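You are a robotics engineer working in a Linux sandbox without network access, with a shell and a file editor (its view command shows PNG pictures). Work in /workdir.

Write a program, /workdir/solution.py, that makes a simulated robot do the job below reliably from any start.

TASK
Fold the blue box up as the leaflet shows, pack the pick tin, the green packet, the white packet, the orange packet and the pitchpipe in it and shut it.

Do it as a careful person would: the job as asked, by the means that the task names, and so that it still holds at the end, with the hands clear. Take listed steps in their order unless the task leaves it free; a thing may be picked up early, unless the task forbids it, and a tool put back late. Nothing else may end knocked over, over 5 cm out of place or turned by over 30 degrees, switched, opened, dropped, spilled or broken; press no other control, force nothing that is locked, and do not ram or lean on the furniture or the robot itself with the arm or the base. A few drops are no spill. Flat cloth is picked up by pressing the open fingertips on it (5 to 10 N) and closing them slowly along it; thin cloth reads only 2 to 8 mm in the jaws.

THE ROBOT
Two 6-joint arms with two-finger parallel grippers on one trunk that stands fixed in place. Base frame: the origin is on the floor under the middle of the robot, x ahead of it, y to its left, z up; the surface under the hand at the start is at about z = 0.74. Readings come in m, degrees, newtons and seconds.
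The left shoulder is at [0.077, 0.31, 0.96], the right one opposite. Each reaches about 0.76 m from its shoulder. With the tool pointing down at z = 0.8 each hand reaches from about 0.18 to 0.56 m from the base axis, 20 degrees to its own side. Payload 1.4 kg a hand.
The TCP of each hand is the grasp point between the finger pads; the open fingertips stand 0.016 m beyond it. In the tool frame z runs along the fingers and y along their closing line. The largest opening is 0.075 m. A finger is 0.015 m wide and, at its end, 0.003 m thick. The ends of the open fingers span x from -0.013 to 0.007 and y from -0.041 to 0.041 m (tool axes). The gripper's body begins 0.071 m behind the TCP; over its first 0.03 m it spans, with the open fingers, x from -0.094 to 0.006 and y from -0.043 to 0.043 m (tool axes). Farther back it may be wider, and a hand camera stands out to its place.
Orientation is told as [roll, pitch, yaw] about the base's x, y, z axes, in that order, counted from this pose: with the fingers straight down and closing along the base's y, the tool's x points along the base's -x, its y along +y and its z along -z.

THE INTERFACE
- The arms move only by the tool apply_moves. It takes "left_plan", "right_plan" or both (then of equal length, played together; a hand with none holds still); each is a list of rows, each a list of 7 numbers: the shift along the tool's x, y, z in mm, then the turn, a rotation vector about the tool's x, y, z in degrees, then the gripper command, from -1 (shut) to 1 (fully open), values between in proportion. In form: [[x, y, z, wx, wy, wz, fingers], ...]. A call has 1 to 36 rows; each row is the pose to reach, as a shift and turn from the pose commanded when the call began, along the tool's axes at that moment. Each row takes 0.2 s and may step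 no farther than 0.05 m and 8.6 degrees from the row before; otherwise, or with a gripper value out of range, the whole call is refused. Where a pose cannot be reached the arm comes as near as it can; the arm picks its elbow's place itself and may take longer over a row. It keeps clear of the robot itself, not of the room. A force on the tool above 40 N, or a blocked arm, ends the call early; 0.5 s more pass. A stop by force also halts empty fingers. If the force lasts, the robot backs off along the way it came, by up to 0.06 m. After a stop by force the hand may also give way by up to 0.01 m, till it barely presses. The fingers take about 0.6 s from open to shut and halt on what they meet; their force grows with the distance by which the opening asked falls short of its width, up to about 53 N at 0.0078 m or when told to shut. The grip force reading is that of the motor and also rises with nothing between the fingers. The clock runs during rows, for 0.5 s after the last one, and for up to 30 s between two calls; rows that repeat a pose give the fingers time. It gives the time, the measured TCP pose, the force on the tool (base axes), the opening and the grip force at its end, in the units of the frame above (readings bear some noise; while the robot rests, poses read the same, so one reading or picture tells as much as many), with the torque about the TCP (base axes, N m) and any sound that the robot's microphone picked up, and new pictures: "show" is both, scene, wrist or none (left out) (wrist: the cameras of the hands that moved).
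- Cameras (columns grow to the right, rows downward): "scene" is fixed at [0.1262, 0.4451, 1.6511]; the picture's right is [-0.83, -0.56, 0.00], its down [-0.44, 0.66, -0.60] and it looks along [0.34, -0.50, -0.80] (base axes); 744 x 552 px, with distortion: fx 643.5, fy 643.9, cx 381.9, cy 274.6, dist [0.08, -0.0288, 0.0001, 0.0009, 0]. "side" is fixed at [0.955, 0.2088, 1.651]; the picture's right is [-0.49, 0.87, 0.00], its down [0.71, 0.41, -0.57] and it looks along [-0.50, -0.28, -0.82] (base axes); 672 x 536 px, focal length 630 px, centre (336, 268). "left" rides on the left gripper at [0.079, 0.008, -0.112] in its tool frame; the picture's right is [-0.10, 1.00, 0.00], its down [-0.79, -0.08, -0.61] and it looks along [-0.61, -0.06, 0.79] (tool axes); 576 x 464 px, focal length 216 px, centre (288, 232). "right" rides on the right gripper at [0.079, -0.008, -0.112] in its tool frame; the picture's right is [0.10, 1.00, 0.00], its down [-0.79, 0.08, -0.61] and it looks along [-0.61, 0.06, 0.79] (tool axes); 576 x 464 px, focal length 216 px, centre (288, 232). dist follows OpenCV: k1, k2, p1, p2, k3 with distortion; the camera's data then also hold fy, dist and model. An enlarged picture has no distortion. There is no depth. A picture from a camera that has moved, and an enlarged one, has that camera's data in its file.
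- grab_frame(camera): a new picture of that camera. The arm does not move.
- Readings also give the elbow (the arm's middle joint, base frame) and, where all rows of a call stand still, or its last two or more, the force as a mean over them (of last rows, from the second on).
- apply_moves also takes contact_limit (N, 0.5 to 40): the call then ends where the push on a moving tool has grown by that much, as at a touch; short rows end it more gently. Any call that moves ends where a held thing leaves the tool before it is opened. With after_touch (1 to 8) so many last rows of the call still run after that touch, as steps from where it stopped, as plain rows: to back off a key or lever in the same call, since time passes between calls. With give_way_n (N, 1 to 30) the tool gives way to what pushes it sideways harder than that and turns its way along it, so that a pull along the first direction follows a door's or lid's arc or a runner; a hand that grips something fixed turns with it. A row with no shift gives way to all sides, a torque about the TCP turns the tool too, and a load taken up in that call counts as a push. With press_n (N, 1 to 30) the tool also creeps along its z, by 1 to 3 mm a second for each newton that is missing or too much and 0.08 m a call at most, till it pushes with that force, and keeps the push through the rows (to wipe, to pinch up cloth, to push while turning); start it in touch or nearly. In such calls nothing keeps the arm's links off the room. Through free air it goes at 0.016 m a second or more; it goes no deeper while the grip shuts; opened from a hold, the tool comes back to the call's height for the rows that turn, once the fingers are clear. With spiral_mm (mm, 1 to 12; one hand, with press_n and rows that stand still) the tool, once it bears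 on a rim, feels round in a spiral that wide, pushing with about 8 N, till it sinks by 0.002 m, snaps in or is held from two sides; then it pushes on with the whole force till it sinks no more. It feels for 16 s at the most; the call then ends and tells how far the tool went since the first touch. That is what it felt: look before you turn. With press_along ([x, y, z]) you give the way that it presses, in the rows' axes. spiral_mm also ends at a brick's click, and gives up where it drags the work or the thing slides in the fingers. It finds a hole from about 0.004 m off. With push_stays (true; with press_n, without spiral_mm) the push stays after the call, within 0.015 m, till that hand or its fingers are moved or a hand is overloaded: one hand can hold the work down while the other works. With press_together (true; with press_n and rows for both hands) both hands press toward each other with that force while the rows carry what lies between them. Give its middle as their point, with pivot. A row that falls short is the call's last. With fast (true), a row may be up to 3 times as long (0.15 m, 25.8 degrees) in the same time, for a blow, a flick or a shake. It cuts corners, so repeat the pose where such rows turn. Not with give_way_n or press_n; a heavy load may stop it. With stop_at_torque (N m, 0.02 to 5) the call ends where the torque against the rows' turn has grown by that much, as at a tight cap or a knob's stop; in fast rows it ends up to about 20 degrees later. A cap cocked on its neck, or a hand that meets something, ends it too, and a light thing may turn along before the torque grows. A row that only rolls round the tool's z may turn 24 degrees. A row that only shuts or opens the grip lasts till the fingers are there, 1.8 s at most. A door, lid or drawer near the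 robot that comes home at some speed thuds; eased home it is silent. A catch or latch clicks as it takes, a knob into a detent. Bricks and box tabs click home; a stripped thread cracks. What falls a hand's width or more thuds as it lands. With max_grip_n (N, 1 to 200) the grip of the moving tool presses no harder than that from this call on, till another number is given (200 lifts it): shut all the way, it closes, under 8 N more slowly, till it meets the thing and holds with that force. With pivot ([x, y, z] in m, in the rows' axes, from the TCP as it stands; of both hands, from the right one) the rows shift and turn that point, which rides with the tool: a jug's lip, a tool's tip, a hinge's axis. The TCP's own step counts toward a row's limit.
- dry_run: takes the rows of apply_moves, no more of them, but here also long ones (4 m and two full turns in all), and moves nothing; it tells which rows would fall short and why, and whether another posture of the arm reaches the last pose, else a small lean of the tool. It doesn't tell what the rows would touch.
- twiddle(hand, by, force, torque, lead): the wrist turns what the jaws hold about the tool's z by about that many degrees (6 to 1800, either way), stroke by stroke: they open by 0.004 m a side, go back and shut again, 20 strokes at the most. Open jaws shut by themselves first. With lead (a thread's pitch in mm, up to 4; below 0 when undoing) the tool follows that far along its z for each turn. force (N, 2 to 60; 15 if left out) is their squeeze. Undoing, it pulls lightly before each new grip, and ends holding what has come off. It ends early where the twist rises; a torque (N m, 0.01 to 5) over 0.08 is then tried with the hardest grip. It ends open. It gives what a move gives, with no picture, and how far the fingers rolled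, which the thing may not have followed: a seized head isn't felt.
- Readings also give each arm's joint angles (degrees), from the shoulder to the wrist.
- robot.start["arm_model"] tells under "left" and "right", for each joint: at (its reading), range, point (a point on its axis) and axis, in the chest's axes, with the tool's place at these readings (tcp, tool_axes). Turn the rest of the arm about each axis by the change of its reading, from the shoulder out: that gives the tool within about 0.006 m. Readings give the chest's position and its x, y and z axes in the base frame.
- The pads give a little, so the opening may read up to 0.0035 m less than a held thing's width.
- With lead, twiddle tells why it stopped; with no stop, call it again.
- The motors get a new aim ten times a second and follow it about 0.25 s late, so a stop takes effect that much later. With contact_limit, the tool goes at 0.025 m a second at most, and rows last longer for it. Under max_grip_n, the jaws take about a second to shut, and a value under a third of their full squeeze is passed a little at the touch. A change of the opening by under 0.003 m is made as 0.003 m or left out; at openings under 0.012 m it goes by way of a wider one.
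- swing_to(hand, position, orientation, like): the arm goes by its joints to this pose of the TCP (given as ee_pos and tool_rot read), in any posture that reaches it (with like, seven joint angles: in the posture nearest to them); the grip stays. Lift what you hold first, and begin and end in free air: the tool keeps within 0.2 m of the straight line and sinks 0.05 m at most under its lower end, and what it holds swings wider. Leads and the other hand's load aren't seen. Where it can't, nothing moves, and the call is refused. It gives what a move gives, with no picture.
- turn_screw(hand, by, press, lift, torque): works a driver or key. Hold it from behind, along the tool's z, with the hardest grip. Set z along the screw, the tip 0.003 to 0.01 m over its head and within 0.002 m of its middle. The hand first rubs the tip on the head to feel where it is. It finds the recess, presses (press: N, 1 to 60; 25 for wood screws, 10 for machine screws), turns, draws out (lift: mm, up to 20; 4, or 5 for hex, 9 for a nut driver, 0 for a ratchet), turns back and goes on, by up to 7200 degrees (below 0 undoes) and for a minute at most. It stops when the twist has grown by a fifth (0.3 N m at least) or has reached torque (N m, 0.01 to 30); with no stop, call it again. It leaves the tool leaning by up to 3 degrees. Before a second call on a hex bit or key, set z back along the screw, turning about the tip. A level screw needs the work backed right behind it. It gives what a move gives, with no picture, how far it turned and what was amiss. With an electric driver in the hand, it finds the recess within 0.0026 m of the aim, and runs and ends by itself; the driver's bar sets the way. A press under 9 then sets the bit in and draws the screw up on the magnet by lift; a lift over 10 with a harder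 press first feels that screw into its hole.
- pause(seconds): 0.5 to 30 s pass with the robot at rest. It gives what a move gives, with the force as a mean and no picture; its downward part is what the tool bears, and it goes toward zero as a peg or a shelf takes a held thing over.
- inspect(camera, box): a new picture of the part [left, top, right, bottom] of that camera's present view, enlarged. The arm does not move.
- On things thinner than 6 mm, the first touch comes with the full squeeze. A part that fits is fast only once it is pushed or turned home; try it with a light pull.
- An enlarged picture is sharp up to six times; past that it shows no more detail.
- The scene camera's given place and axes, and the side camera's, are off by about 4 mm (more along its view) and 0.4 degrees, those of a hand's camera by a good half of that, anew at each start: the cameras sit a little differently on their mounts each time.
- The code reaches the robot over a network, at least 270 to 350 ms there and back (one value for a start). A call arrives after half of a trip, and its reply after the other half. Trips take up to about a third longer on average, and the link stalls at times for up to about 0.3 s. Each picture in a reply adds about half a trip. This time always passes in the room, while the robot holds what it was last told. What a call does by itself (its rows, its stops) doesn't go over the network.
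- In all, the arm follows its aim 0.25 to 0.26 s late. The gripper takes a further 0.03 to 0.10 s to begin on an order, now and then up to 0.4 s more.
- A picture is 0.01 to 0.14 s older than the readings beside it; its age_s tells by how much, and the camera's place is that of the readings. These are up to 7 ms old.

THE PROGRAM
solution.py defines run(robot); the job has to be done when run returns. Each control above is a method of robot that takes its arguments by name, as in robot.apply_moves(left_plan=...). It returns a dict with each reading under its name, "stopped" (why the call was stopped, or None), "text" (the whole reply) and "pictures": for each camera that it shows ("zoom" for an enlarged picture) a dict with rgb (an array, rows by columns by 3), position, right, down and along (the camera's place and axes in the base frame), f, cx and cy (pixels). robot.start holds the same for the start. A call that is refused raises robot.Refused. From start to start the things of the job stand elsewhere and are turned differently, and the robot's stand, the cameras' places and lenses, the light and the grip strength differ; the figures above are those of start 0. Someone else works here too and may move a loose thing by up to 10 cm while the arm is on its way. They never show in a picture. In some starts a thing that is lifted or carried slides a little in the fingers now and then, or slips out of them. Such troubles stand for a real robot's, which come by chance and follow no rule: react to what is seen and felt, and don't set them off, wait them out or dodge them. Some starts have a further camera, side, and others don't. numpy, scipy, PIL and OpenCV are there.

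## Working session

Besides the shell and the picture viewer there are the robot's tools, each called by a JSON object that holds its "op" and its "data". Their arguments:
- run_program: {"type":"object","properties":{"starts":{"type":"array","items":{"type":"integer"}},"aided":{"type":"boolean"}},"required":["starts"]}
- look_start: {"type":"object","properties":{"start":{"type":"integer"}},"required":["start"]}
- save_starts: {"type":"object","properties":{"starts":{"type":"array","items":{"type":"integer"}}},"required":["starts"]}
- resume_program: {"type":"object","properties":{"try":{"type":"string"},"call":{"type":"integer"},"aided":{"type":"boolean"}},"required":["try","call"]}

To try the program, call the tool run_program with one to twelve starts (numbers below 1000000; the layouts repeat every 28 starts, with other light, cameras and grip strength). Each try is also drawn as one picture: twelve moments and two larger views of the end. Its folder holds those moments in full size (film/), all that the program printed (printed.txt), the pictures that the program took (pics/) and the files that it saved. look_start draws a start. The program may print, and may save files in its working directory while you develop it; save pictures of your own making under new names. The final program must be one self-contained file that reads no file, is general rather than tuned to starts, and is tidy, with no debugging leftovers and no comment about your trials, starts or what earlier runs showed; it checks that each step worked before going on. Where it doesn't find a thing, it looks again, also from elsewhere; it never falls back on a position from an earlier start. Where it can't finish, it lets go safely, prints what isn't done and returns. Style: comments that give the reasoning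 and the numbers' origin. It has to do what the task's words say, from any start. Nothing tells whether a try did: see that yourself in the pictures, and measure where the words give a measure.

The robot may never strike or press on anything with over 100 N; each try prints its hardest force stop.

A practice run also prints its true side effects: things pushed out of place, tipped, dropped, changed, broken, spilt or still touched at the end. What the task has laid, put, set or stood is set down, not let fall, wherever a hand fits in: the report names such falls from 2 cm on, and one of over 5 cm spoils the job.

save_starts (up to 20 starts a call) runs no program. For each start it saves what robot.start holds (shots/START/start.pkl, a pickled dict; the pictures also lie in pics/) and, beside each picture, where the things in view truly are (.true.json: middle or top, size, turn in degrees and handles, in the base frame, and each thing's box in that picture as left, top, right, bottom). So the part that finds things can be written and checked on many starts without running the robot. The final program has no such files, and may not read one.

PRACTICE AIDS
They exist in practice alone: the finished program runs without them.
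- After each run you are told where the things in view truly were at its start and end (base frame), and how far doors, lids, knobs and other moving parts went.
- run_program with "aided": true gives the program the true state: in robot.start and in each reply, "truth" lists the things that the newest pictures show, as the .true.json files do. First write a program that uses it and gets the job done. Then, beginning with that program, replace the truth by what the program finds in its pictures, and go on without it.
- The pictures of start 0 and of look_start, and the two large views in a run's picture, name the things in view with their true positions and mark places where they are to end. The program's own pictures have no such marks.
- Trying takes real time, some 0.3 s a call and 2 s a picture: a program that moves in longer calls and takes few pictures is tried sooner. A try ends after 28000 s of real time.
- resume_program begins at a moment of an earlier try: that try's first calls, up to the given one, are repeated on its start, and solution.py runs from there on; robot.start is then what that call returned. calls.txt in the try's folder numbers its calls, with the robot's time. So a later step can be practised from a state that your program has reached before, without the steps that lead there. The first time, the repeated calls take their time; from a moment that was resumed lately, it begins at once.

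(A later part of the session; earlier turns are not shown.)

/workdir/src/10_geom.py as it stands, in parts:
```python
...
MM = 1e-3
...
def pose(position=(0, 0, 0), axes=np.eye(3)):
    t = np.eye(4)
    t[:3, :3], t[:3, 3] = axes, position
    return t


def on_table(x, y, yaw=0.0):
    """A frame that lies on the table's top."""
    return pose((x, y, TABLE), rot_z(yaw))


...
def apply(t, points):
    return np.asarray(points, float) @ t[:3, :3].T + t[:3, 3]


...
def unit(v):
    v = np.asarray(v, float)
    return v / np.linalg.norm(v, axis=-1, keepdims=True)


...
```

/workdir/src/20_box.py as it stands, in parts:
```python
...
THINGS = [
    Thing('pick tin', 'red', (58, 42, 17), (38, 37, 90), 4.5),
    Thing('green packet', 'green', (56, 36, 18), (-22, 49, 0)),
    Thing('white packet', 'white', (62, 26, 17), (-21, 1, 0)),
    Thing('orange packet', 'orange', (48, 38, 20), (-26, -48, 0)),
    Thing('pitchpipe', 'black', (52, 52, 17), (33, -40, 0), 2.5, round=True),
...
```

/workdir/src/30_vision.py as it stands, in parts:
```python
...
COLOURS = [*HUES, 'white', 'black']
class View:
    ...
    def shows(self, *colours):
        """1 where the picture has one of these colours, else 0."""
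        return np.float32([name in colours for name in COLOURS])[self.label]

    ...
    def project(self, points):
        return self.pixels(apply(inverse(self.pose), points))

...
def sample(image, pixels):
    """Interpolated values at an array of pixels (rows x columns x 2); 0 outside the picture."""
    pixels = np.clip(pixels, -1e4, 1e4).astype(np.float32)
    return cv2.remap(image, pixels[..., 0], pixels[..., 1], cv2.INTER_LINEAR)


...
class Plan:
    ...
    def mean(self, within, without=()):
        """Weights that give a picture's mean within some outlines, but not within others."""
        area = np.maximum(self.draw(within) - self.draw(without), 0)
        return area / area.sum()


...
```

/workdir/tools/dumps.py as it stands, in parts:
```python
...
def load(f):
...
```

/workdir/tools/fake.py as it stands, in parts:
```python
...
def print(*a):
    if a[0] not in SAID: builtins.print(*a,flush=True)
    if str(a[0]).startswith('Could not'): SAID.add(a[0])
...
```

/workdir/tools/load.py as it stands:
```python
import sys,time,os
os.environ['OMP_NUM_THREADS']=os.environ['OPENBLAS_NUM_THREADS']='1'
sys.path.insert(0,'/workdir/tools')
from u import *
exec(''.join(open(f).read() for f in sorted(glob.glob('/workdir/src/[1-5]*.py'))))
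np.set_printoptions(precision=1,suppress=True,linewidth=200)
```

```bash
cd /workdir; sed -n '/END fold_wings/,$p' runs/105_start145/log.txt | cut -c1-190 | head -90
```

```text
>> END fold_wings call 249 t=533 real=731 cpu=31
250 carry:1399 l(126,280,58)w75F(0,-1,0) box(-1,1,1)1/0 
252 LOCATE carry:1400 2p pick :(1,-2)-2 moved 2
253 carry:1405 l(124,280,49)w75F(0,0,1) box(-1,1,1)1/0 
254 carry:1406 l(123,280,9)w75F(0,0,2) box(-1,1,1)1/0 
255 carry:1407 l(124,281,8)w57F(2,-1,2) box(-1,1,1)1/0 
256 carry:1413 l(123,282,61)w57F(0,-1,-2) box(-1,1,1)1/0 
257 carry:1414 l(37,38,66)w57F(1,-2,0) box(-1,1,1)1/0 
258 carry:1422 l(37,39,11)w57F(-1,2,7) box(-1,1,1)1/0 
259 carry:1426 l(38,38,10)w65F(-3,4,0) box(-1,3,1)1/0 
260 carry:1427 l(39,37,80)w65F(4,-4,-1) box(-1,3,1)1/0 
261 look_in:1344 l(27,8,89)w75F(-5,4,0) box(-1,3,1)1/0 
263 LOCATE carry:1428 2p pick :(-2,1)-3 moved 2
265 LOOK until:1189 2p 0.3s 274/253 e(-2,1)0.9 s(-6,-2)1 lbe:93(92) rbe:93(92)
266 carry:1399 l(248,304,55)w75F(5,0,0) box(-2,1,1)1/0 
268 LOCATE carry:1400 2p green:(3,0)3 moved 3
269 carry:1405 l(247,305,47)w75F(1,0,1) box(-2,1,1)1/0 
270 carry:1406 l(248,303,8)w75F(3,-3,1) box(-2,1,1)1/0 
271 carry:1407 l(249,302,7)w55F(-3,0,1) box(-2,1,1)1/0 
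272 carry:1413 l(249,302,18)w55F(2,-2,-2) box(-2,1,1)1/0 
273 carry:1414 l(16,186,20)w30F(0,-1,1) box(-2,1,1)1/0 stopped in row 11 (left hand): the held thing left the tool; the commanded pose is now the measured 
>> The green packet slipped.
274 let_go:1175 l(17,185,21)w60F(-2,1,0) box(-2,1,1)1/0 
275 let_go:1175 box(-2,1,1)1/0 
276 rise:1037 box(-2,1,1)1/0 
279 look_in:1344 r(28,-9,89)w73F(-3,-2,0) box(-2,1,1)1/0 
282 locate:1335 box(-1,1,1)1/0 
283 locate:1335 box(-1,1,1)1/0 
286 LOCATE pack_next:1998 7p green:(-1,1)-2 moved 219
289 LOOK until:1189 3p 0.5s 497/463 e(0,1)0.9 s(-8,-2)1
290 carry:1399 l(55,208,56)w54F(3,-1,-1) box(0,1,1)1/0 
292 LOCATE carry:1400 2p green:(1,-3)-2 moved 4
293 carry:1405 l(52,211,49)w54F(0,0,1) box(0,1,1)1/0 
294 carry:1406 l(54,212,8)w54F(-2,0,2) box(0,1,1)1/0 
295 carry:1407 l(54,211,7)w35F(0,0,-1) box(0,1,1)1/0 
296 carry:1413 l(54,211,63)w35F(0,0,-3) box(0,1,1)1/0 
297 carry:1414 l(-22,46,68)w35F(-3,4,1) box(0,1,1)1/0 
298 carry:1422 l(-22,49,13)w35F(-3,2,8) box(0,1,1)1/0 
299 carry:1426 l(-22,49,12)w43F(0,0,2) box(0,1,1)1/0 
300 carry:1427 l(-20,48,80)w43F(1,0,-2) box(0,1,1)1/0 
301 look_in:1344 l(30,8,90)w75F(-4,4,0) box(0,1,1)1/0 
303 LOCATE carry:1428 2p green:(-2,0)-2 moved 4
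305 LOOK until:1189 2p 0.5s 274/251 e(-2,1)1.0 s(-5,-2)1 lbe:92(92) rbe:93(92)
306 carry:1399 box(-2,1,1)1/0 
307 carry:1399 box(-2,1,1)1/0 
308 carry:1399 r(43,289,60)w75F(-4,-6,0) box(-2,1,1)1/0 
310 LOCATE carry:1400 2p white:(-0,-15)1 moved 14
>> refound 16 white:(-2,1)1
312 LOOK until:1189 2p 1.1s 179/174 e(-1,1)0.8 s(-6,-2)1 lbe:92(92) rbe:92(92)
313 carry:1399 r(44,287,58)w75F(3,4,-1) box(-1,1,1)1/0 
315 LOCATE carry:1400 2p white:(2,-15)-11 moved 16
>> refound 16 white:(-2,1)1
317 LOOK until:1189 2p 0.9s 147/144 e(-1,1)0.8 s(-6,-2)1 lbe:92(92) rbe:92(92)
318 carry:1399 r(43,287,57)w75F(3,3,-1) box(-1,1,1)1/0 
320 LOCATE carry:1400 2p white:(2,-15)-11 moved 16
>> refound 16 white:(-2,1)1
322 LOOK until:1189 2p 0.9s 150/145 e(0,1)0.5 s(-7,-2)1 lbe:92(92) rbe:92(92)
323 carry:1399 r(46,284,56)w75F(4,5,-2) box(0,1,1)1/0 
325 LOCATE carry:1400 2p white:(2,-19)1 moved 20
>> refound 20 white:(-2,1)1
327 LOOK until:1189 2p 1.0s 148/143 e(0,1)0.6 s(-7,-2)1 lbe:92(92) rbe:92(92)
328 carry:1399 r(45,286,58)w75F(-2,-4,0) box(0,1,1)1/0 
330 LOCATE carry:1400 2p white:(2,-15)1 moved 16
>> refound 16 white:(-2,1)1
332 LOOK until:1189 2p 1.0s 146/143 e(-0,1)0.7 s(-7,-2)1 lbe:92(92) rbe:92(92)
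333 carry:1399 r(44,285,57)w75F(4,2,0) box(-0,1,1)1/0 
335 LOCATE carry:1400 2p white:(2,-15)-11 moved 16
>> refound 16 white:(-2,1)1
337 LOOK until:1189 2p 1.0s 147/144 e(-0,1)0.7 s(-7,-2)1 lbe:92(92) rbe:92(92)
338 carry:1399 r(45,286,59)w75F(-2,-1,-1) box(-0,1,1)1/0 
340 LOCATE carry:1400 2p white:(2,-15)-11 moved 16
>> refound 16 white:(-2,1)1
342 LOOK until:1189 2p 0.9s 166/164 e(-1,1)0.9 s(-6,-3)1 lbe:92(92) rbe:92(92)
343 carry:1399 r(43,286,59)w75F(2,3,0) box(-1,1,1)1/0 
345 LOCATE carry:1400 2p white:(2,-15)1 moved 16
>> refound 16 white:(-2,1)1
347 LOOK until:1189 2p 0.9s 146/145 e(-1,1)0.7 s(-6,-2)1 lbe:92(92) rbe:92(92)
348 carry:1399 r(44,286,59)w75F(1,1,1) box(-1,1,1)1/0 
350 LOCATE carry:1400 2p white:(2,-15)1 moved 16
>> refound 16 white:(-2,1)1
352 LOOK until:1189 2p 1.0s 145/143 e(-1,1)0.8 s(-6,-2)1 lbe:92(92) rbe:92(92)
353 carry:1399 r(42,284,57)w75F(5,4,-1) box(-1,1,1)1/0 
355 LOCATE carry:1400 2p white:(2,-15)-11 moved 16
>> refound 16 white:(-2,1)1
357 LOOK until:1189 2p 1.0s 147/145 e(-1,1)0.8 s(-6,-3)1 lbe:92(92) rbe:92(92)
358 carry:1399 r(43,285,59)w75F(-2,-2,0) box(-1,1,1)1/0 
360 LOCATE carry:1400 2p white:(2,-15)1 moved 16
>> refound 16 white:(-2,1)1
362 LOOK until:1189 2p 1.0s 145/143 e(-1,1)0.8 s(-6,-3)1 lbe:92(92) rbe:92(92)
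363 carry:1399 r(42,285,58)w75F(1,3,0) box(-1,1,1)1/0 
```

```bash
cd /workdir && sed -n '/END pack/,$p' runs/105_start161/log.txt | cut -c1-210 | head -110
```

```text
>> END pack call 444 t=799 real=1106 cpu=58
445 swing_lid:2122 r(263,-40,121)w0F(7,3,0) box(-2,-3,1)0/0 
446 swing_lid:2122 l(-68,55,81)w0F(0,1,2) r(277,-35,103)w0F(0,1,-1) box(-2,-3,1)0/0 
450 LOOK swing_lid:2122 4p 0.5s 929/868 e(-2,-3)0.1 s(-1,7)-1 inner:95(88)
451 swing_lid:2123 l(-68,53,53)w0F(1,0,4) r(282,-35,56)w0F(-6,-2,2) box(-2,-2,1)0/0 
452 swing_lid:2126 l(-68,53,53)w0F(1,-1,6) box(-2,-3,1)0/0 flap:75 lid:50 
453 swing_lid:2127 l(-77,124,76)w0F(2,-4,-3) box(-2,-2,1)0/0 
454 swing_lid:2128 l(-76,125,76)w0F(1,-1,-2) r(-56,-33,114)w0F(0,0,4) box(-2,-2,1)0/0 lid:56 
458 LOOK swing_lid:2129 4p 3.2s 706/573 e(-1,-2)0.2 s(-2,7)-1 inner:96(88) back:91(12) lid:57(56) flap:73(75) lfe:98(91)
459 tuck_flap:2159 l(99,8,74)w55F(-1,1,2) r(-55,-34,115)w0F(0,0,2) box(-1,-2,1)0/0 flap:72 back:90 
460 tuck_flap:2160 l(93,-23,35)w55F(-7,3,1) box(-1,-2,1)0/0 
461 tuck_flap:2162 l(83,-21,12)w54F(2,1,19) r(-55,-34,115)w0F(1,0,0) box(-2,-2,1)0/0 flap:63 lid:62 
462 bend:2151 r(-57,-25,112)w29F(-1,-3,0) box(-2,-2,1)0/0 
463 bend:2152 l(83,-21,11)w54F(-3,5,19) r(-35,-26,95)w29F(-5,0,2) box(-0,-4,1)2/0 flap:115 lid:65 
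467 LOOK bend:2155 4p 1.0s 359/287 e(-1,-2)0.3 s(-1,5)1 inner:95(88) lid:64(65) flap:118(115) lfe:98(91)
468 tuck_flap:2165 l(81,-21,11)w54F(-2,5,19) r(-40,-22,72)w29F(-4,-3,4) box(-1,-2,1)0/0 flap:124 lid:74 
469 tuck_flap:2166 l(81,-21,12)w55F(-2,5,19) r(-51,-18,60)w32F(1,0,-2) box(-3,-2,1)0/0 back:88 flap:96 lid:85 
470 tuck_flap:2168 l(100,129,90)w49F(3,-1,-1) box(-3,-2,1)0/0 
471 tuck_flap:2170 l(100,129,90)w49F(3,-2,-1) r(-52,-18,63)w32F(-2,-1,2) box(-3,-2,1)0/0 flap:91 lid:86 
472 press_lid:2176 l(100,129,90)w49F(2,-1,-1) r(-57,-21,57)w35F(-4,-5,33) box(-3,-1,1)0/0 rbe:89 
473 press_lid:2177 box(-3,-1,1)0/0 
477 LOOK until:1189 4p 3.1s 486/450 e(-1,-3)0.5 s(-4,7)0 inner:96(88) back:87(88) lid:88(86) flap:73(91) lfe:98(91)
478 until:1185 r(-62,-6,112)w29F(-1,0,2) box(-1,-3,1)1/0 
479 until:1185 r(-66,-19,89)w29F(-2,1,1) box(-1,-3,1)1/0 
482 LOOK until:1185 3p 0.4s 528/495 e(-1,-2)0.7 s(-3,6)0 inner:95(88) flap:74(91) lfe:98(91)
483 press_lid:2176 r(-59,-20,58)w35F(-5,-6,36) box(1,-1,1)1/0 
484 press_lid:2177 box(1,-1,1)1/0 
487 LOOK until:1189 3p 2.6s 584/551 e(-1,-3)0.5 s(-2,8)1 inner:97(88) back:87(88) lid:88(86) flap:73(91) lfe:98(91)
488 until:1185 r(-67,-19,89)w29F(1,-1,3) box(-1,-3,1)0/0 
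491 LOOK until:1185 3p 0.4s 553/498 e(-1,-3)0.7 s(-2,7)0 inner:95(88) flap:75(91) lfe:97(91)
492 press_lid:2176 r(-56,-18,66)w35F(1,1,6) box(-1,-3,1)1/0 stopped in row 13 (right hand): the force on the tool passed its limit at 40 N (the readings are fro
>> Could not shut the lid (stopped in row 13 (right hand): the force on the tool passed its limit at 40 N (the readings are from after the stop); the commanded pose is now the measured one); looking again.
493 let_go:1175 box(-1,-3,1)1/0 
494 let_go:1175 r(-60,-19,68)w65F(-1,0,5) box(8,-2,1)1/0 
495 rise:1037 box(8,-2,1)1/0 
498 LOOK until:1189 3p 2.3s 492/472 e(-2,-3)0.2 s(9,8)1 inner:96(88) back:88(88) lid:87(86) flap:74(91) lfe:97(91)
499 until:1185 r(-71,-23,91)w29F(1,0,3) box(-2,-3,1)0/0 
502 LOOK until:1185 3p 0.4s 563/511 e(-1,-3)0.4 s(7,8)1 inner:96(88) flap:75(91) lfe:98(91) rw:96(90)
503 press_lid:2176 r(-60,-22,67)w35F(2,1,4) box(-1,-3,1)0/0 stopped in row 12 (right hand): the force on the tool passed its limit at 40 N (the readings are fro
>> Could not shut the lid (stopped in row 12 (right hand): the force on the tool passed its limit at 40 N (the readings are from after the stop); the commanded pose is now the measured one); looking again.
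504 let_go:1175 box(-1,-3,1)0/0 
505 let_go:1175 r(-65,-23,69)w65F(-1,1,7) box(7,-3,1)0/0 
506 rise:1037 box(7,-3,1)0/0 
509 LOOK until:1189 3p 2.6s 523/498 e(-1,-4)-0.1 s(15,9)1 inner:95(88) back:87(88) lid:88(86) flap:74(91) lfe:99(91) rw:96(90)
510 until:1185 r(-71,-23,88)w29F(0,0,2) box(-1,-4,1)-0/0 
>> 511 RESYNC right confirm_aim:1051
514 LOOK until:1185 3p 0.5s 556/512 e(-1,-3)0.1 s(15,9)1 inner:95(88) flap:75(91) lfe:99(91) rw:97(90)
515 press_lid:2176 r(-60,-22,58)w35F(-5,-5,34) box(-1,-2,1)0/0 
516 press_lid:2177 box(-1,-2,1)0/0 
519 LOOK until:1189 3p 2.6s 591/556 e(-1,-3)-0.2 s(15,9)1 inner:96(88) back:87(88) lid:88(86) flap:74(91) lfe:99(91) rw:97(90)
>> NOT DONE shut: could not shut the lid
520 let_go:1175 box(-1,-3,1)-0/0 
521 let_go:1175 box(-1,-3,1)-0/0 
522 rise:1037 box(-1,-3,1)-0/0 
```

```bash
cd /workdir && sed -n '/END fold_wings/,/END pack/p' runs/105_start161/log.txt | cut -c1-170 | grep -A60 -m1 "orang"; cat tools/locs.py | head -40
```

```text
403 LOCATE carry:1400 10p orang:(-0,-11)0 moved 8
404 carry:1405 r(-16,-202,47)w57F(0,0,2) box(-1,-3,1)0/0 
405 carry:1406 r(-16,-203,6)w57F(0,0,1) box(-1,-3,1)0/0 
406 carry:1407 r(-16,-201,6)w37F(0,-1,0) box(-1,-3,1)0/0 
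407 carry:1413 r(-17,-202,63)w37F(1,0,-4) box(-1,-3,1)0/0 
408 carry:1414 r(-27,-47,66)w37F(-2,-3,0) box(-1,-3,1)0/0 
409 carry:1422 r(-28,-49,10)w37F(-2,-1,8) box(-1,-3,1)0/0 
410 carry:1426 r(-27,-48,9)w46F(-1,-1,1) box(-2,-4,1)0/0 
411 carry:1427 r(-27,-48,79)w46F(1,0,-3) box(-2,-4,1)0/0 
412 look_in:1344 r(29,-8,88)w75F(-3,-2,0) box(-2,-4,1)0/0 
415 LOCATE carry:1428 3p orang:(-0,-2)6 moved 12
418 LOOK until:1189 3p 0.6s 645/591 e(-1,-3)0.1 s(-1,7)-1 lbe:94(93) rbe:92(92)
419 look_in:1344 r(28,-8,88)w75F(2,1,0) box(-1,-3,1)0/0 
422 LOCATE pack_next:1990 3p orang:(-0,-2)6 moved 0
425 LOOK until:1189 3p 0.7s 643/591 e(-1,-3)0.1 s(-1,7)-1 lbe:94(93) rbe:92(92)
426 carry:1399 r(73,-267,56)w69F(3,-1,-1) box(-1,-3,1)0/0 
429 LOCATE carry:1400 3p pitch:(4,-1)0 moved 4
430 carry:1405 r(71,-272,48)w69F(0,1,2) box(-1,-3,1)0/0 
431 carry:1406 r(72,-272,8)w69F(0,0,2) box(-1,-3,1)0/0 
432 carry:1407 r(72,-272,7)w51F(-1,0,0) box(-1,-3,1)0/0 
433 carry:1413 r(71,-271,62)w51F(1,0,-4) box(-1,-3,1)0/0 
434 carry:1414 r(38,-40,66)w51F(-3,-2,0) box(-1,-3,1)0/0 
435 carry:1422 r(36,-41,11)w51F(-3,-2,10) box(-1,-3,1)0/0 
436 carry:1426 r(37,-40,10)w59F(1,-1,0) box(-1,-3,1)0/0 
437 carry:1427 r(38,-39,81)w59F(0,-1,-2) box(-1,-3,1)0/0 
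438 look_in:1344 r(29,-8,89)w74F(-4,-2,1) box(-1,-3,1)0/0 
441 LOCATE carry:1428 3p pitch:(1,-3)0 moved 3
444 LOOK until:1189 3p 0.7s 648/590 e(-2,-3)0.1 s(-1,7)-1 lbe:94(93) rbe:92(92)
>> END pack call 444 t=799 real=1106 cpu=58
exec(open('/workdir/tools/dumps.py').read())
import glob,re
_f=fit_thing; last=[]
def fit_thing(v,t,m,s,y):
    r=_f(v,t,m,s,y); last.append(r[1].max()); return r
N={t.name:t for t in THINGS}; rows=[]
for run in sorted(glob.glob('/workdir/runs/'+sys.argv[1])):
    L={int(l.split()[0]):l for l in open(run+'/log.txt',errors='ignore') if ' LOCATE ' in l}
    for n,l in L.items():
        d,W,views=load(f'{run}/look{n:03d}.pkl')
        if d.get('old') is None or 'thing' not in d: continue
        th=N[d['thing']]; W.places[th]=d['old']; T=d['truth']; last.clear()
        if th.name not in T or 'blue box' not in T: continue
        k=next(i for i,v in enumerate(views) if v.joints is not None)+1; views=views[:k]
        inb=W.in_box(th)
        if inb: W.eyes.track(views,W.box,{})
        ok=next((sp for sp in (0.02,0.15) if W.find(th,views,sp,close=True)),None)
        b=T['blue box']; B=on_table(*b['centre'][:2],b['yaw']+90)
        e=(apply(inverse(B),T[th.name]['centre'])-apply(inverse(W.box.frame),W.places[th][:3,3]))[:2]*1000
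        a=0 if th.round else wrap(heading(W.places[th])-heading(W.box.frame)-T[th.name]['yaw']+heading(B),180)
        rows.append((inb,*e,a,max(last or [0])))
        if ok!=0.02 or np.abs(e).max()>(4 if inb else 12) or abs(a)>7 or max(last)<.65: print(run[-11:],n,th.name,'in' if inb else 'out',ok,np.round(e),round(a),np.round(last,2),len(d['pics']))
r=np.array(rows)
for k in (0,1): x=r[r[:,0]==k][:,1:]; print(k,len(x),np.round(x.mean(0),2),np.round(x.std(0),2))
```

```bash
cd /workdir && sed -n '/END fold_wings/,/END pack/p' runs/105_start161/log.txt | cut -c1-170 | grep -B14 -m1 "orang"; cat tools/dumps.py; cat tools/ov.py
```

```text
376 carry:1407 l(27,185,7)w25F(-1,0,1) box(-1,-3,1)1/0 
377 carry:1413 l(27,185,62)w25F(0,-1,-2) box(-1,-3,1)1/0 
378 carry:1414 l(-20,2,67)w25F(-3,4,0) box(-1,-3,1)1/0 
379 carry:1422 l(-22,3,11)w25F(-3,4,6) box(-1,-3,1)1/0 back:12 
380 carry:1426 l(-21,2,10)w33F(1,-2,2) box(-1,-3,1)1/0 
381 carry:1427 l(-21,1,80)w33F(0,0,-2) box(-1,-3,1)1/0 
382 look_in:1344 l(29,9,88)w75F(-5,5,-1) box(-1,-3,1)1/0 
385 LOCATE carry:1428 3p white:(-2,-1)-0 moved 2
388 LOOK until:1189 3p 0.6s 587/540 e(-1,-2)0.5 s(-1,7)-2 lbe:94(93) rbe:92(92)
389 carry:1399 box(-1,-2,1)1/0 
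390 carry:1399 box(-1,-2,1)1/0 
391 carry:1399 r(-19,-210,57)w56F(-1,1,1) box(-1,-2,1)1/0 
395 look_in:1344 r(28,-6,89)w75F(-3,-2,0) box(-1,-2,1)1/0 
399 locate:1335 box(-1,-3,1)0/0 
403 LOCATE carry:1400 10p orang:(-0,-11)0 moved 8
exec(open('/workdir/tools/load.py').read().replace('[1-5]','[1-6]'))
class Stub:
    def __init__(s,d):
        s.start={**d['pics'][0][1],**d['model']}; s.start['pictures']={c:0 for c in d['mount']}
def load(f):
    d=pickle.load(open(f,'rb')); R=Stub(d); W=Job(R); views=[]
    for k in W.eyes.errors: W.eyes.errors[k]+=d['offset'][k[0]] if isinstance(k,tuple) else d['mount'][k]
    if 'cov' in d: W.eyes.covariance=d['cov']
    for c,r in d['pics']:
        p=dict(r['pictures'][c]); p['rgb']=cv2.imdecode(p['rgb'],1); W.hands.reply=r
        R.grab_frame=lambda camera:{'pictures':{c:p}}
        v=W.eyes.view(c); v.rgb=p['rgb']; views.append(v)
    W.box=Box(*d['result']); W.table=d.get('table')
    return d,W,views
def overlay(v,box,k=1,colour=(255,255,0)):
    im=cv2.resize(v.rgb,None,fx=k,fy=k,interpolation=cv2.INTER_CUBIC)
    for o in box.outlines():
        pts=np.vstack([np.linspace(a,b,8) for a,b in zip(o,np.roll(o,-1,0))]); loc=apply(inverse(v.pose),pts); uv=((v.pixels(loc)+.5)*k-.5)
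        for i in range(len(uv)-1):
            if loc[i,2]>.02 and loc[i+1,2]>.02: cv2.line(im,tuple(np.int32(uv[i]*16)),tuple(np.int32(uv[i+1]*16)),colour,1,cv2.LINE_AA,4)
    return im[:,:,::-1].copy()
exec(open('/workdir/tools/dumps.py').read())
ims=[]; R=float(os.environ.get('R',1)); S=int(os.environ.get('S',400))
for n in sys.argv[2:]:
    d,W,views=load(f'/workdir/runs/{sys.argv[1]}/look{n}.pkl'); row=[]
    c=apply(W.box.frame,eval(os.environ.get('C','[0.06,0,0.01]')))
    for v in views[-4:]:
        k=2; im=overlay(v,W.box,k) if not os.environ.get('RAW') else cv2.resize(v.rgb[:,:,::-1],None,fx=k,fy=k,interpolation=cv2.INTER_CUBIC); x,y=v.project(c)*k; r=(150 if v.joints is None else 230)*k*R; h=S/2
        M=np.float32([[h/r,0,h-x*h/r],[0,h/r,h-y*h/r]]); row.append(cv2.warpAffine(np.ascontiguousarray(im),M,(S,S),flags=cv2.INTER_AREA))
    ims.append(row)
m=max(map(len,ims)); cv2.imwrite('/workdir/v/a.png',np.vstack([np.hstack(r+[np.zeros((S,S,3),np.uint8)]*(m-len(r))) for r in ims]))
```

```bash
cd /workdir && cat > tools/lab.py <<'E'
exec(open('/workdir/tools/dumps.py').read())
PAL=np.uint8([(90,160,200),(40,70,110),(128,128,128),(200,80,0),(0,0,255),(0,200,0),(0,140,255),(255,255,255),(0,0,0)])
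rows=[]
for a in sys.argv[1:]:
    run,n,k=a.split(':'); d,W,views=load(f'/workdir/runs/{run}/look{n}.pkl'); v=[v for v in views if v.joints is not None][int(k)]
    rows.append(np.hstack([v.rgb[:,:,::-1],PAL[v.label]]))
cv2.imwrite('/workdir/v/a.png',np.vstack(rows))
E
python3 tools/lab.py 105_start161:403:0 105_start145:315:0
```

```text
(no output)
```

View /workdir/v/a.png

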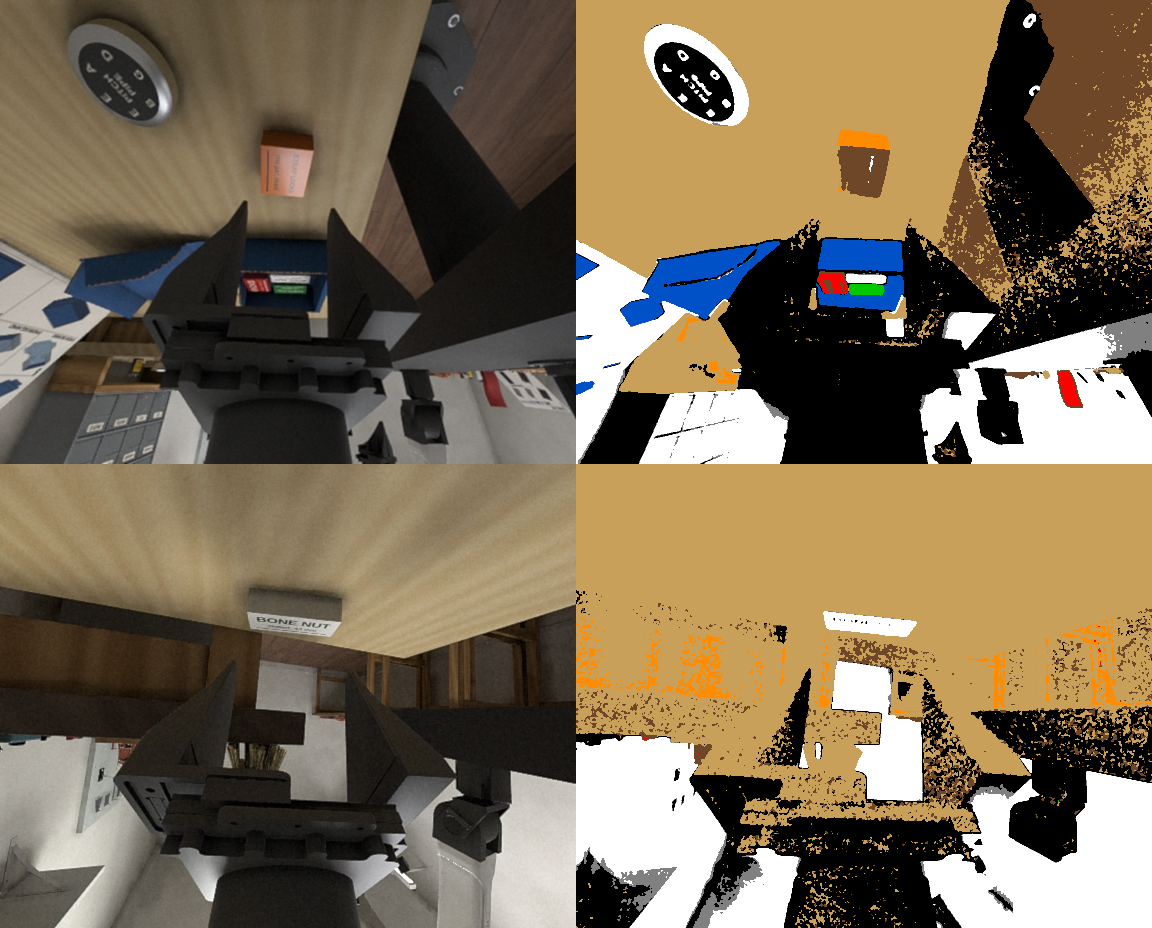

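```bash
cd /workdir && cat > tools/elev.py <<'E'
exec(open('/workdir/tools/dumps.py').read())
import glob,re
N={t.name:t for t in THINGS}; rows=[]; glare=[]
for run in sorted(sum((glob.glob('/workdir/runs/'+p) for p in sys.argv[1:]),[])):
    L=[l for l in open(run+'/log.txt',errors='ignore')]
    for i,l in enumerate(L):
        if ' LOCATE carry' not in l or 'look_in' in L[i-1]: continue
        n=int(l.split()[0]); m=re.search(r':\((-?\d+),(-?\d+)\)',l)
        if not m or (run.endswith('145') and n>320): continue
        d,W,views=load(f'{run}/look{n:03d}.pkl'); th=N[d['thing']]; t=d['truth'][th.name]
        v=[v for v in views if v.joints is not None][0]; ray=np.array(t['centre'])-v.pose[:3,3]; el=math.degrees(math.asin(-unit(ray)[2])); u=unit(ray[:2]); e=np.array([int(m[1]),int(m[2])])
        rows.append((el,e@u,e@[-u[1],u[0]]))
        f=on_table(*t['centre'][:2],t['yaw']); core=apply(f,np.array([(x,y,th.size[2]) for x in (-12,-6,0,6,12) for y in (-6,-3,0,3,6)])*MM)[None]
        px=v.project(core); fr={c:sample(v.shows(c),px).mean() for c in COLOURS}
        if fr[th.colour]<.5 and th.colour!='black': print(run[-11:],n,th.name,{c:round(float(x),2) for c,x in fr.items() if x>.1},np.median(sample(np.float32(v.rgb),px)[0],0),len(d['pics']))
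r=np.array(rows)
for a,b in((0,30),(30,36),(36,42),(42,48),(48,55),(55,90)):
    x=r[(r[:,0]>=a)&(r[:,0]<b)]
    if len(x): print(a,b,len(x),'mean',np.round(x[:,1:].mean(0),1),'sd',np.round(x[:,1:].std(0),1),'max',np.round(np.abs(x[:,1:]).max(0)))
E
time python3 tools/elev.py '105_*' '103_*' '097_*'
```

```text
97_start102 38 white packet {'wood': 0.26, 'grey': 0.25, 'white': 0.43} [126.  115.  106.1] 3
97_start102 338 pick tin {'planks': 0.49, 'red': 0.45} [178.1 110.  100.5] 3
97_start109 325 pick tin {'wood': 0.46, 'planks': 0.35, 'red': 0.19} [109.3  86.6  64.4] 3
97_start111 398 white packet {'wood': 0.32, 'white': 0.48, 'black': 0.11} [97.4 91.7 72.1] 3
097_start86 39 pick tin {'planks': 0.55, 'red': 0.43} [127.2  81.8  73.1] 2
097_start86 48 white packet {'wood': 0.6, 'white': 0.4} [145.5 126.2  95.9] 2
097_start86 62 green packet {'green': 0.13, 'white': 0.83} [133.  147.5 137.7] 2
097_start86 72 green packet {'green': 0.11, 'white': 0.89} [115.9 134.2 126.1] 2
097_start86 318 green packet {'green': 0.17, 'white': 0.83} [112.2 135.3 121.2] 2
097_start86 335 white packet {'wood': 1.0} [125.3 107.5  79. ] 2
097_start96 33 pick tin {'planks': 0.52, 'red': 0.44} [137.   58.4  49.2] 2
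097_start98 286 pick tin {'planks': 0.5, 'red': 0.5} [161.7  82.5  76.6] 2
03_start113 275 pick tin {'planks': 0.89, 'white': 0.11} [153.3 117.9 114.8] 7
03_start116 284 green packet {'white': 0.94} [145.5 164.1 145. ] 2
03_start120 327 pick tin {'planks': 0.49, 'red': 0.39, 'white': 0.12} [210.8 155.9 140.2] 3
03_start122 277 pick tin {'planks': 0.52, 'red': 0.48} [149.8  79.4  65. ] 3
03_start122 288 pick tin {'planks': 0.66, 'red': 0.32} [186.3 132.7 111.6] 3
03_start127 33 white packet {'wood': 0.68, 'white': 0.32} [207.5 189.1 148.1] 2
03_start127 43 white packet {'wood': 0.8, 'white': 0.2} [179.1 160.6 122.5] 2
03_start127 303 green packet {'wood': 0.82, 'green': 0.18} [150.3 131.8  99. ] 2
03_start127 334 white packet {'wood': 0.75, 'white': 0.25} [190.  168.9 132.2] 2
03_start127 352 orange packet {'wood': 1.0} [207.  182.3 138.8] 2
03_start127 362 orange packet {'wood': 0.5, 'orange': 0.5} [221.4 152.6  86.5] 2
03_start127 367 orange packet {'wood': 0.68, 'orange': 0.32} [218.9 182.7 133.2] 2
03_start129 38 white packet {'wood': 0.84, 'white': 0.16} [94.8 81.4 60.3] 3
03_start129 49 white packet {'wood': 0.8, 'white': 0.2} [99.6 84.2 62.2] 3
03_start129 222 orange packet {'wood': 0.68, 'orange': 0.32} [129.7  96.3  70.6] 3
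03_start129 233 orange packet {'wood': 0.74, 'orange': 0.26} [136.  112.5  82.3] 3
03_start129 324 pick tin {'wood': 0.39, 'planks': 0.17, 'red': 0.44} [119.4  75.3  55.4] 3
03_start129 331 pick tin {'wood': 0.37, 'planks': 0.16, 'red': 0.47} [133.2  67.2  58.3] 3
03_start129 369 white packet {'wood': 0.8, 'white': 0.2} [109.8  94.9  70. ] 3
03_start129 388 orange packet {'wood': 0.84, 'orange': 0.16} [121.9 103.9  76.9] 3
03_start134 241 pick tin {'planks': 0.74, 'red': 0.23} [154.5 110.4  98.5] 2
03_start135 296 pick tin {'wood': 0.17, 'planks': 0.54, 'red': 0.29} [162.5 111.4  97.6] 3
03_start138 322 pick tin {'planks': 0.46, 'red': 0.43} [184.5  96.3  85.9] 3
05_start142 26 pick tin {'planks': 0.63, 'red': 0.29} [128.6  78.9  67.9] 2
05_start142 36 pick tin {'planks': 0.67, 'red': 0.31} [140.2  93.3  86.2] 2
05_start142 40 green packet {'white': 1.0} [161.7 178.  170.1] 2
05_start142 50 green packet {'green': 0.11, 'white': 0.89} [149.5 161.8 154.2] 2
05_start142 336 green packet {'green': 0.2, 'white': 0.8} [161.1 179.8 171.4] 2
05_start142 353 white packet {'wood': 1.0} [140.4 115.6  86.4] 2
05_start142 358 white packet {'wood': 1.0} [119.5  98.7  73.5] 2
05_start145 320 white packet {'wood': 0.42, 'white': 0.49} [90.2 84.2 73.7] 2
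05_start147 51 pick tin {'planks': 0.56, 'red': 0.39} [191.  138.8 121.4] 3
05_start151 38 pick tin {'planks': 0.61, 'red': 0.4} [127.6  76.3  66.9] 3
05_start151 49 pick tin {'planks': 0.55, 'red': 0.45} [109.7  53.2  51.1] 3
05_start151 307 pick tin {'planks': 0.44, 'red': 0.47} [114.2  70.2  62. ] 3
05_start154 282 pick tin {'planks': 0.52, 'red': 0.4} [170.1 101.   96.7] 2
05_start158 65 white packet {'wood': 0.36, 'grey': 0.17, 'white': 0.44} [95.9 87.  75. ] 3
05_start161 310 pick tin {'planks': 0.73, 'red': 0.27} [137.   80.2  75.9] 3
05_start161 403 orange packet {'wood': 0.41, 'planks': 0.56} [162.8 102.2  72.7] 10
05_start165 267 pick tin {'wood': 0.51, 'planks': 0.3, 'red': 0.19} [121.9 100.9  73.4] 2
05_start167 299 pick tin {'planks': 0.46, 'red': 0.5} [151.7  82.8  66.6] 3
05_start167 306 pick tin {'planks': 0.52, 'red': 0.47} [167.4  74.3  57.4] 3
0 30 26 mean [-2.4 -2.9] sd [6.2 5.2] max [15. 18.]
30 36 30 mean [-1.8 -0.7] sd [7.1 6.1] max [17. 16.]
36 42 72 mean [-2.4  1.2] sd [7.6 5.7] max [23. 22.]
42 48 123 mean [-0.2 -0.7] sd [5.3 5. ] max [22. 27.]
48 55 101 mean [ 0.2 -1. ] sd [5.9 3.2] max [29. 11.]
55 90 46 mean [ 0.3 -0.4] sd [4.6 2.9] max [12.  9.]
real	0m43.570s
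user	0m34.540s
sys	0m5.687s
```

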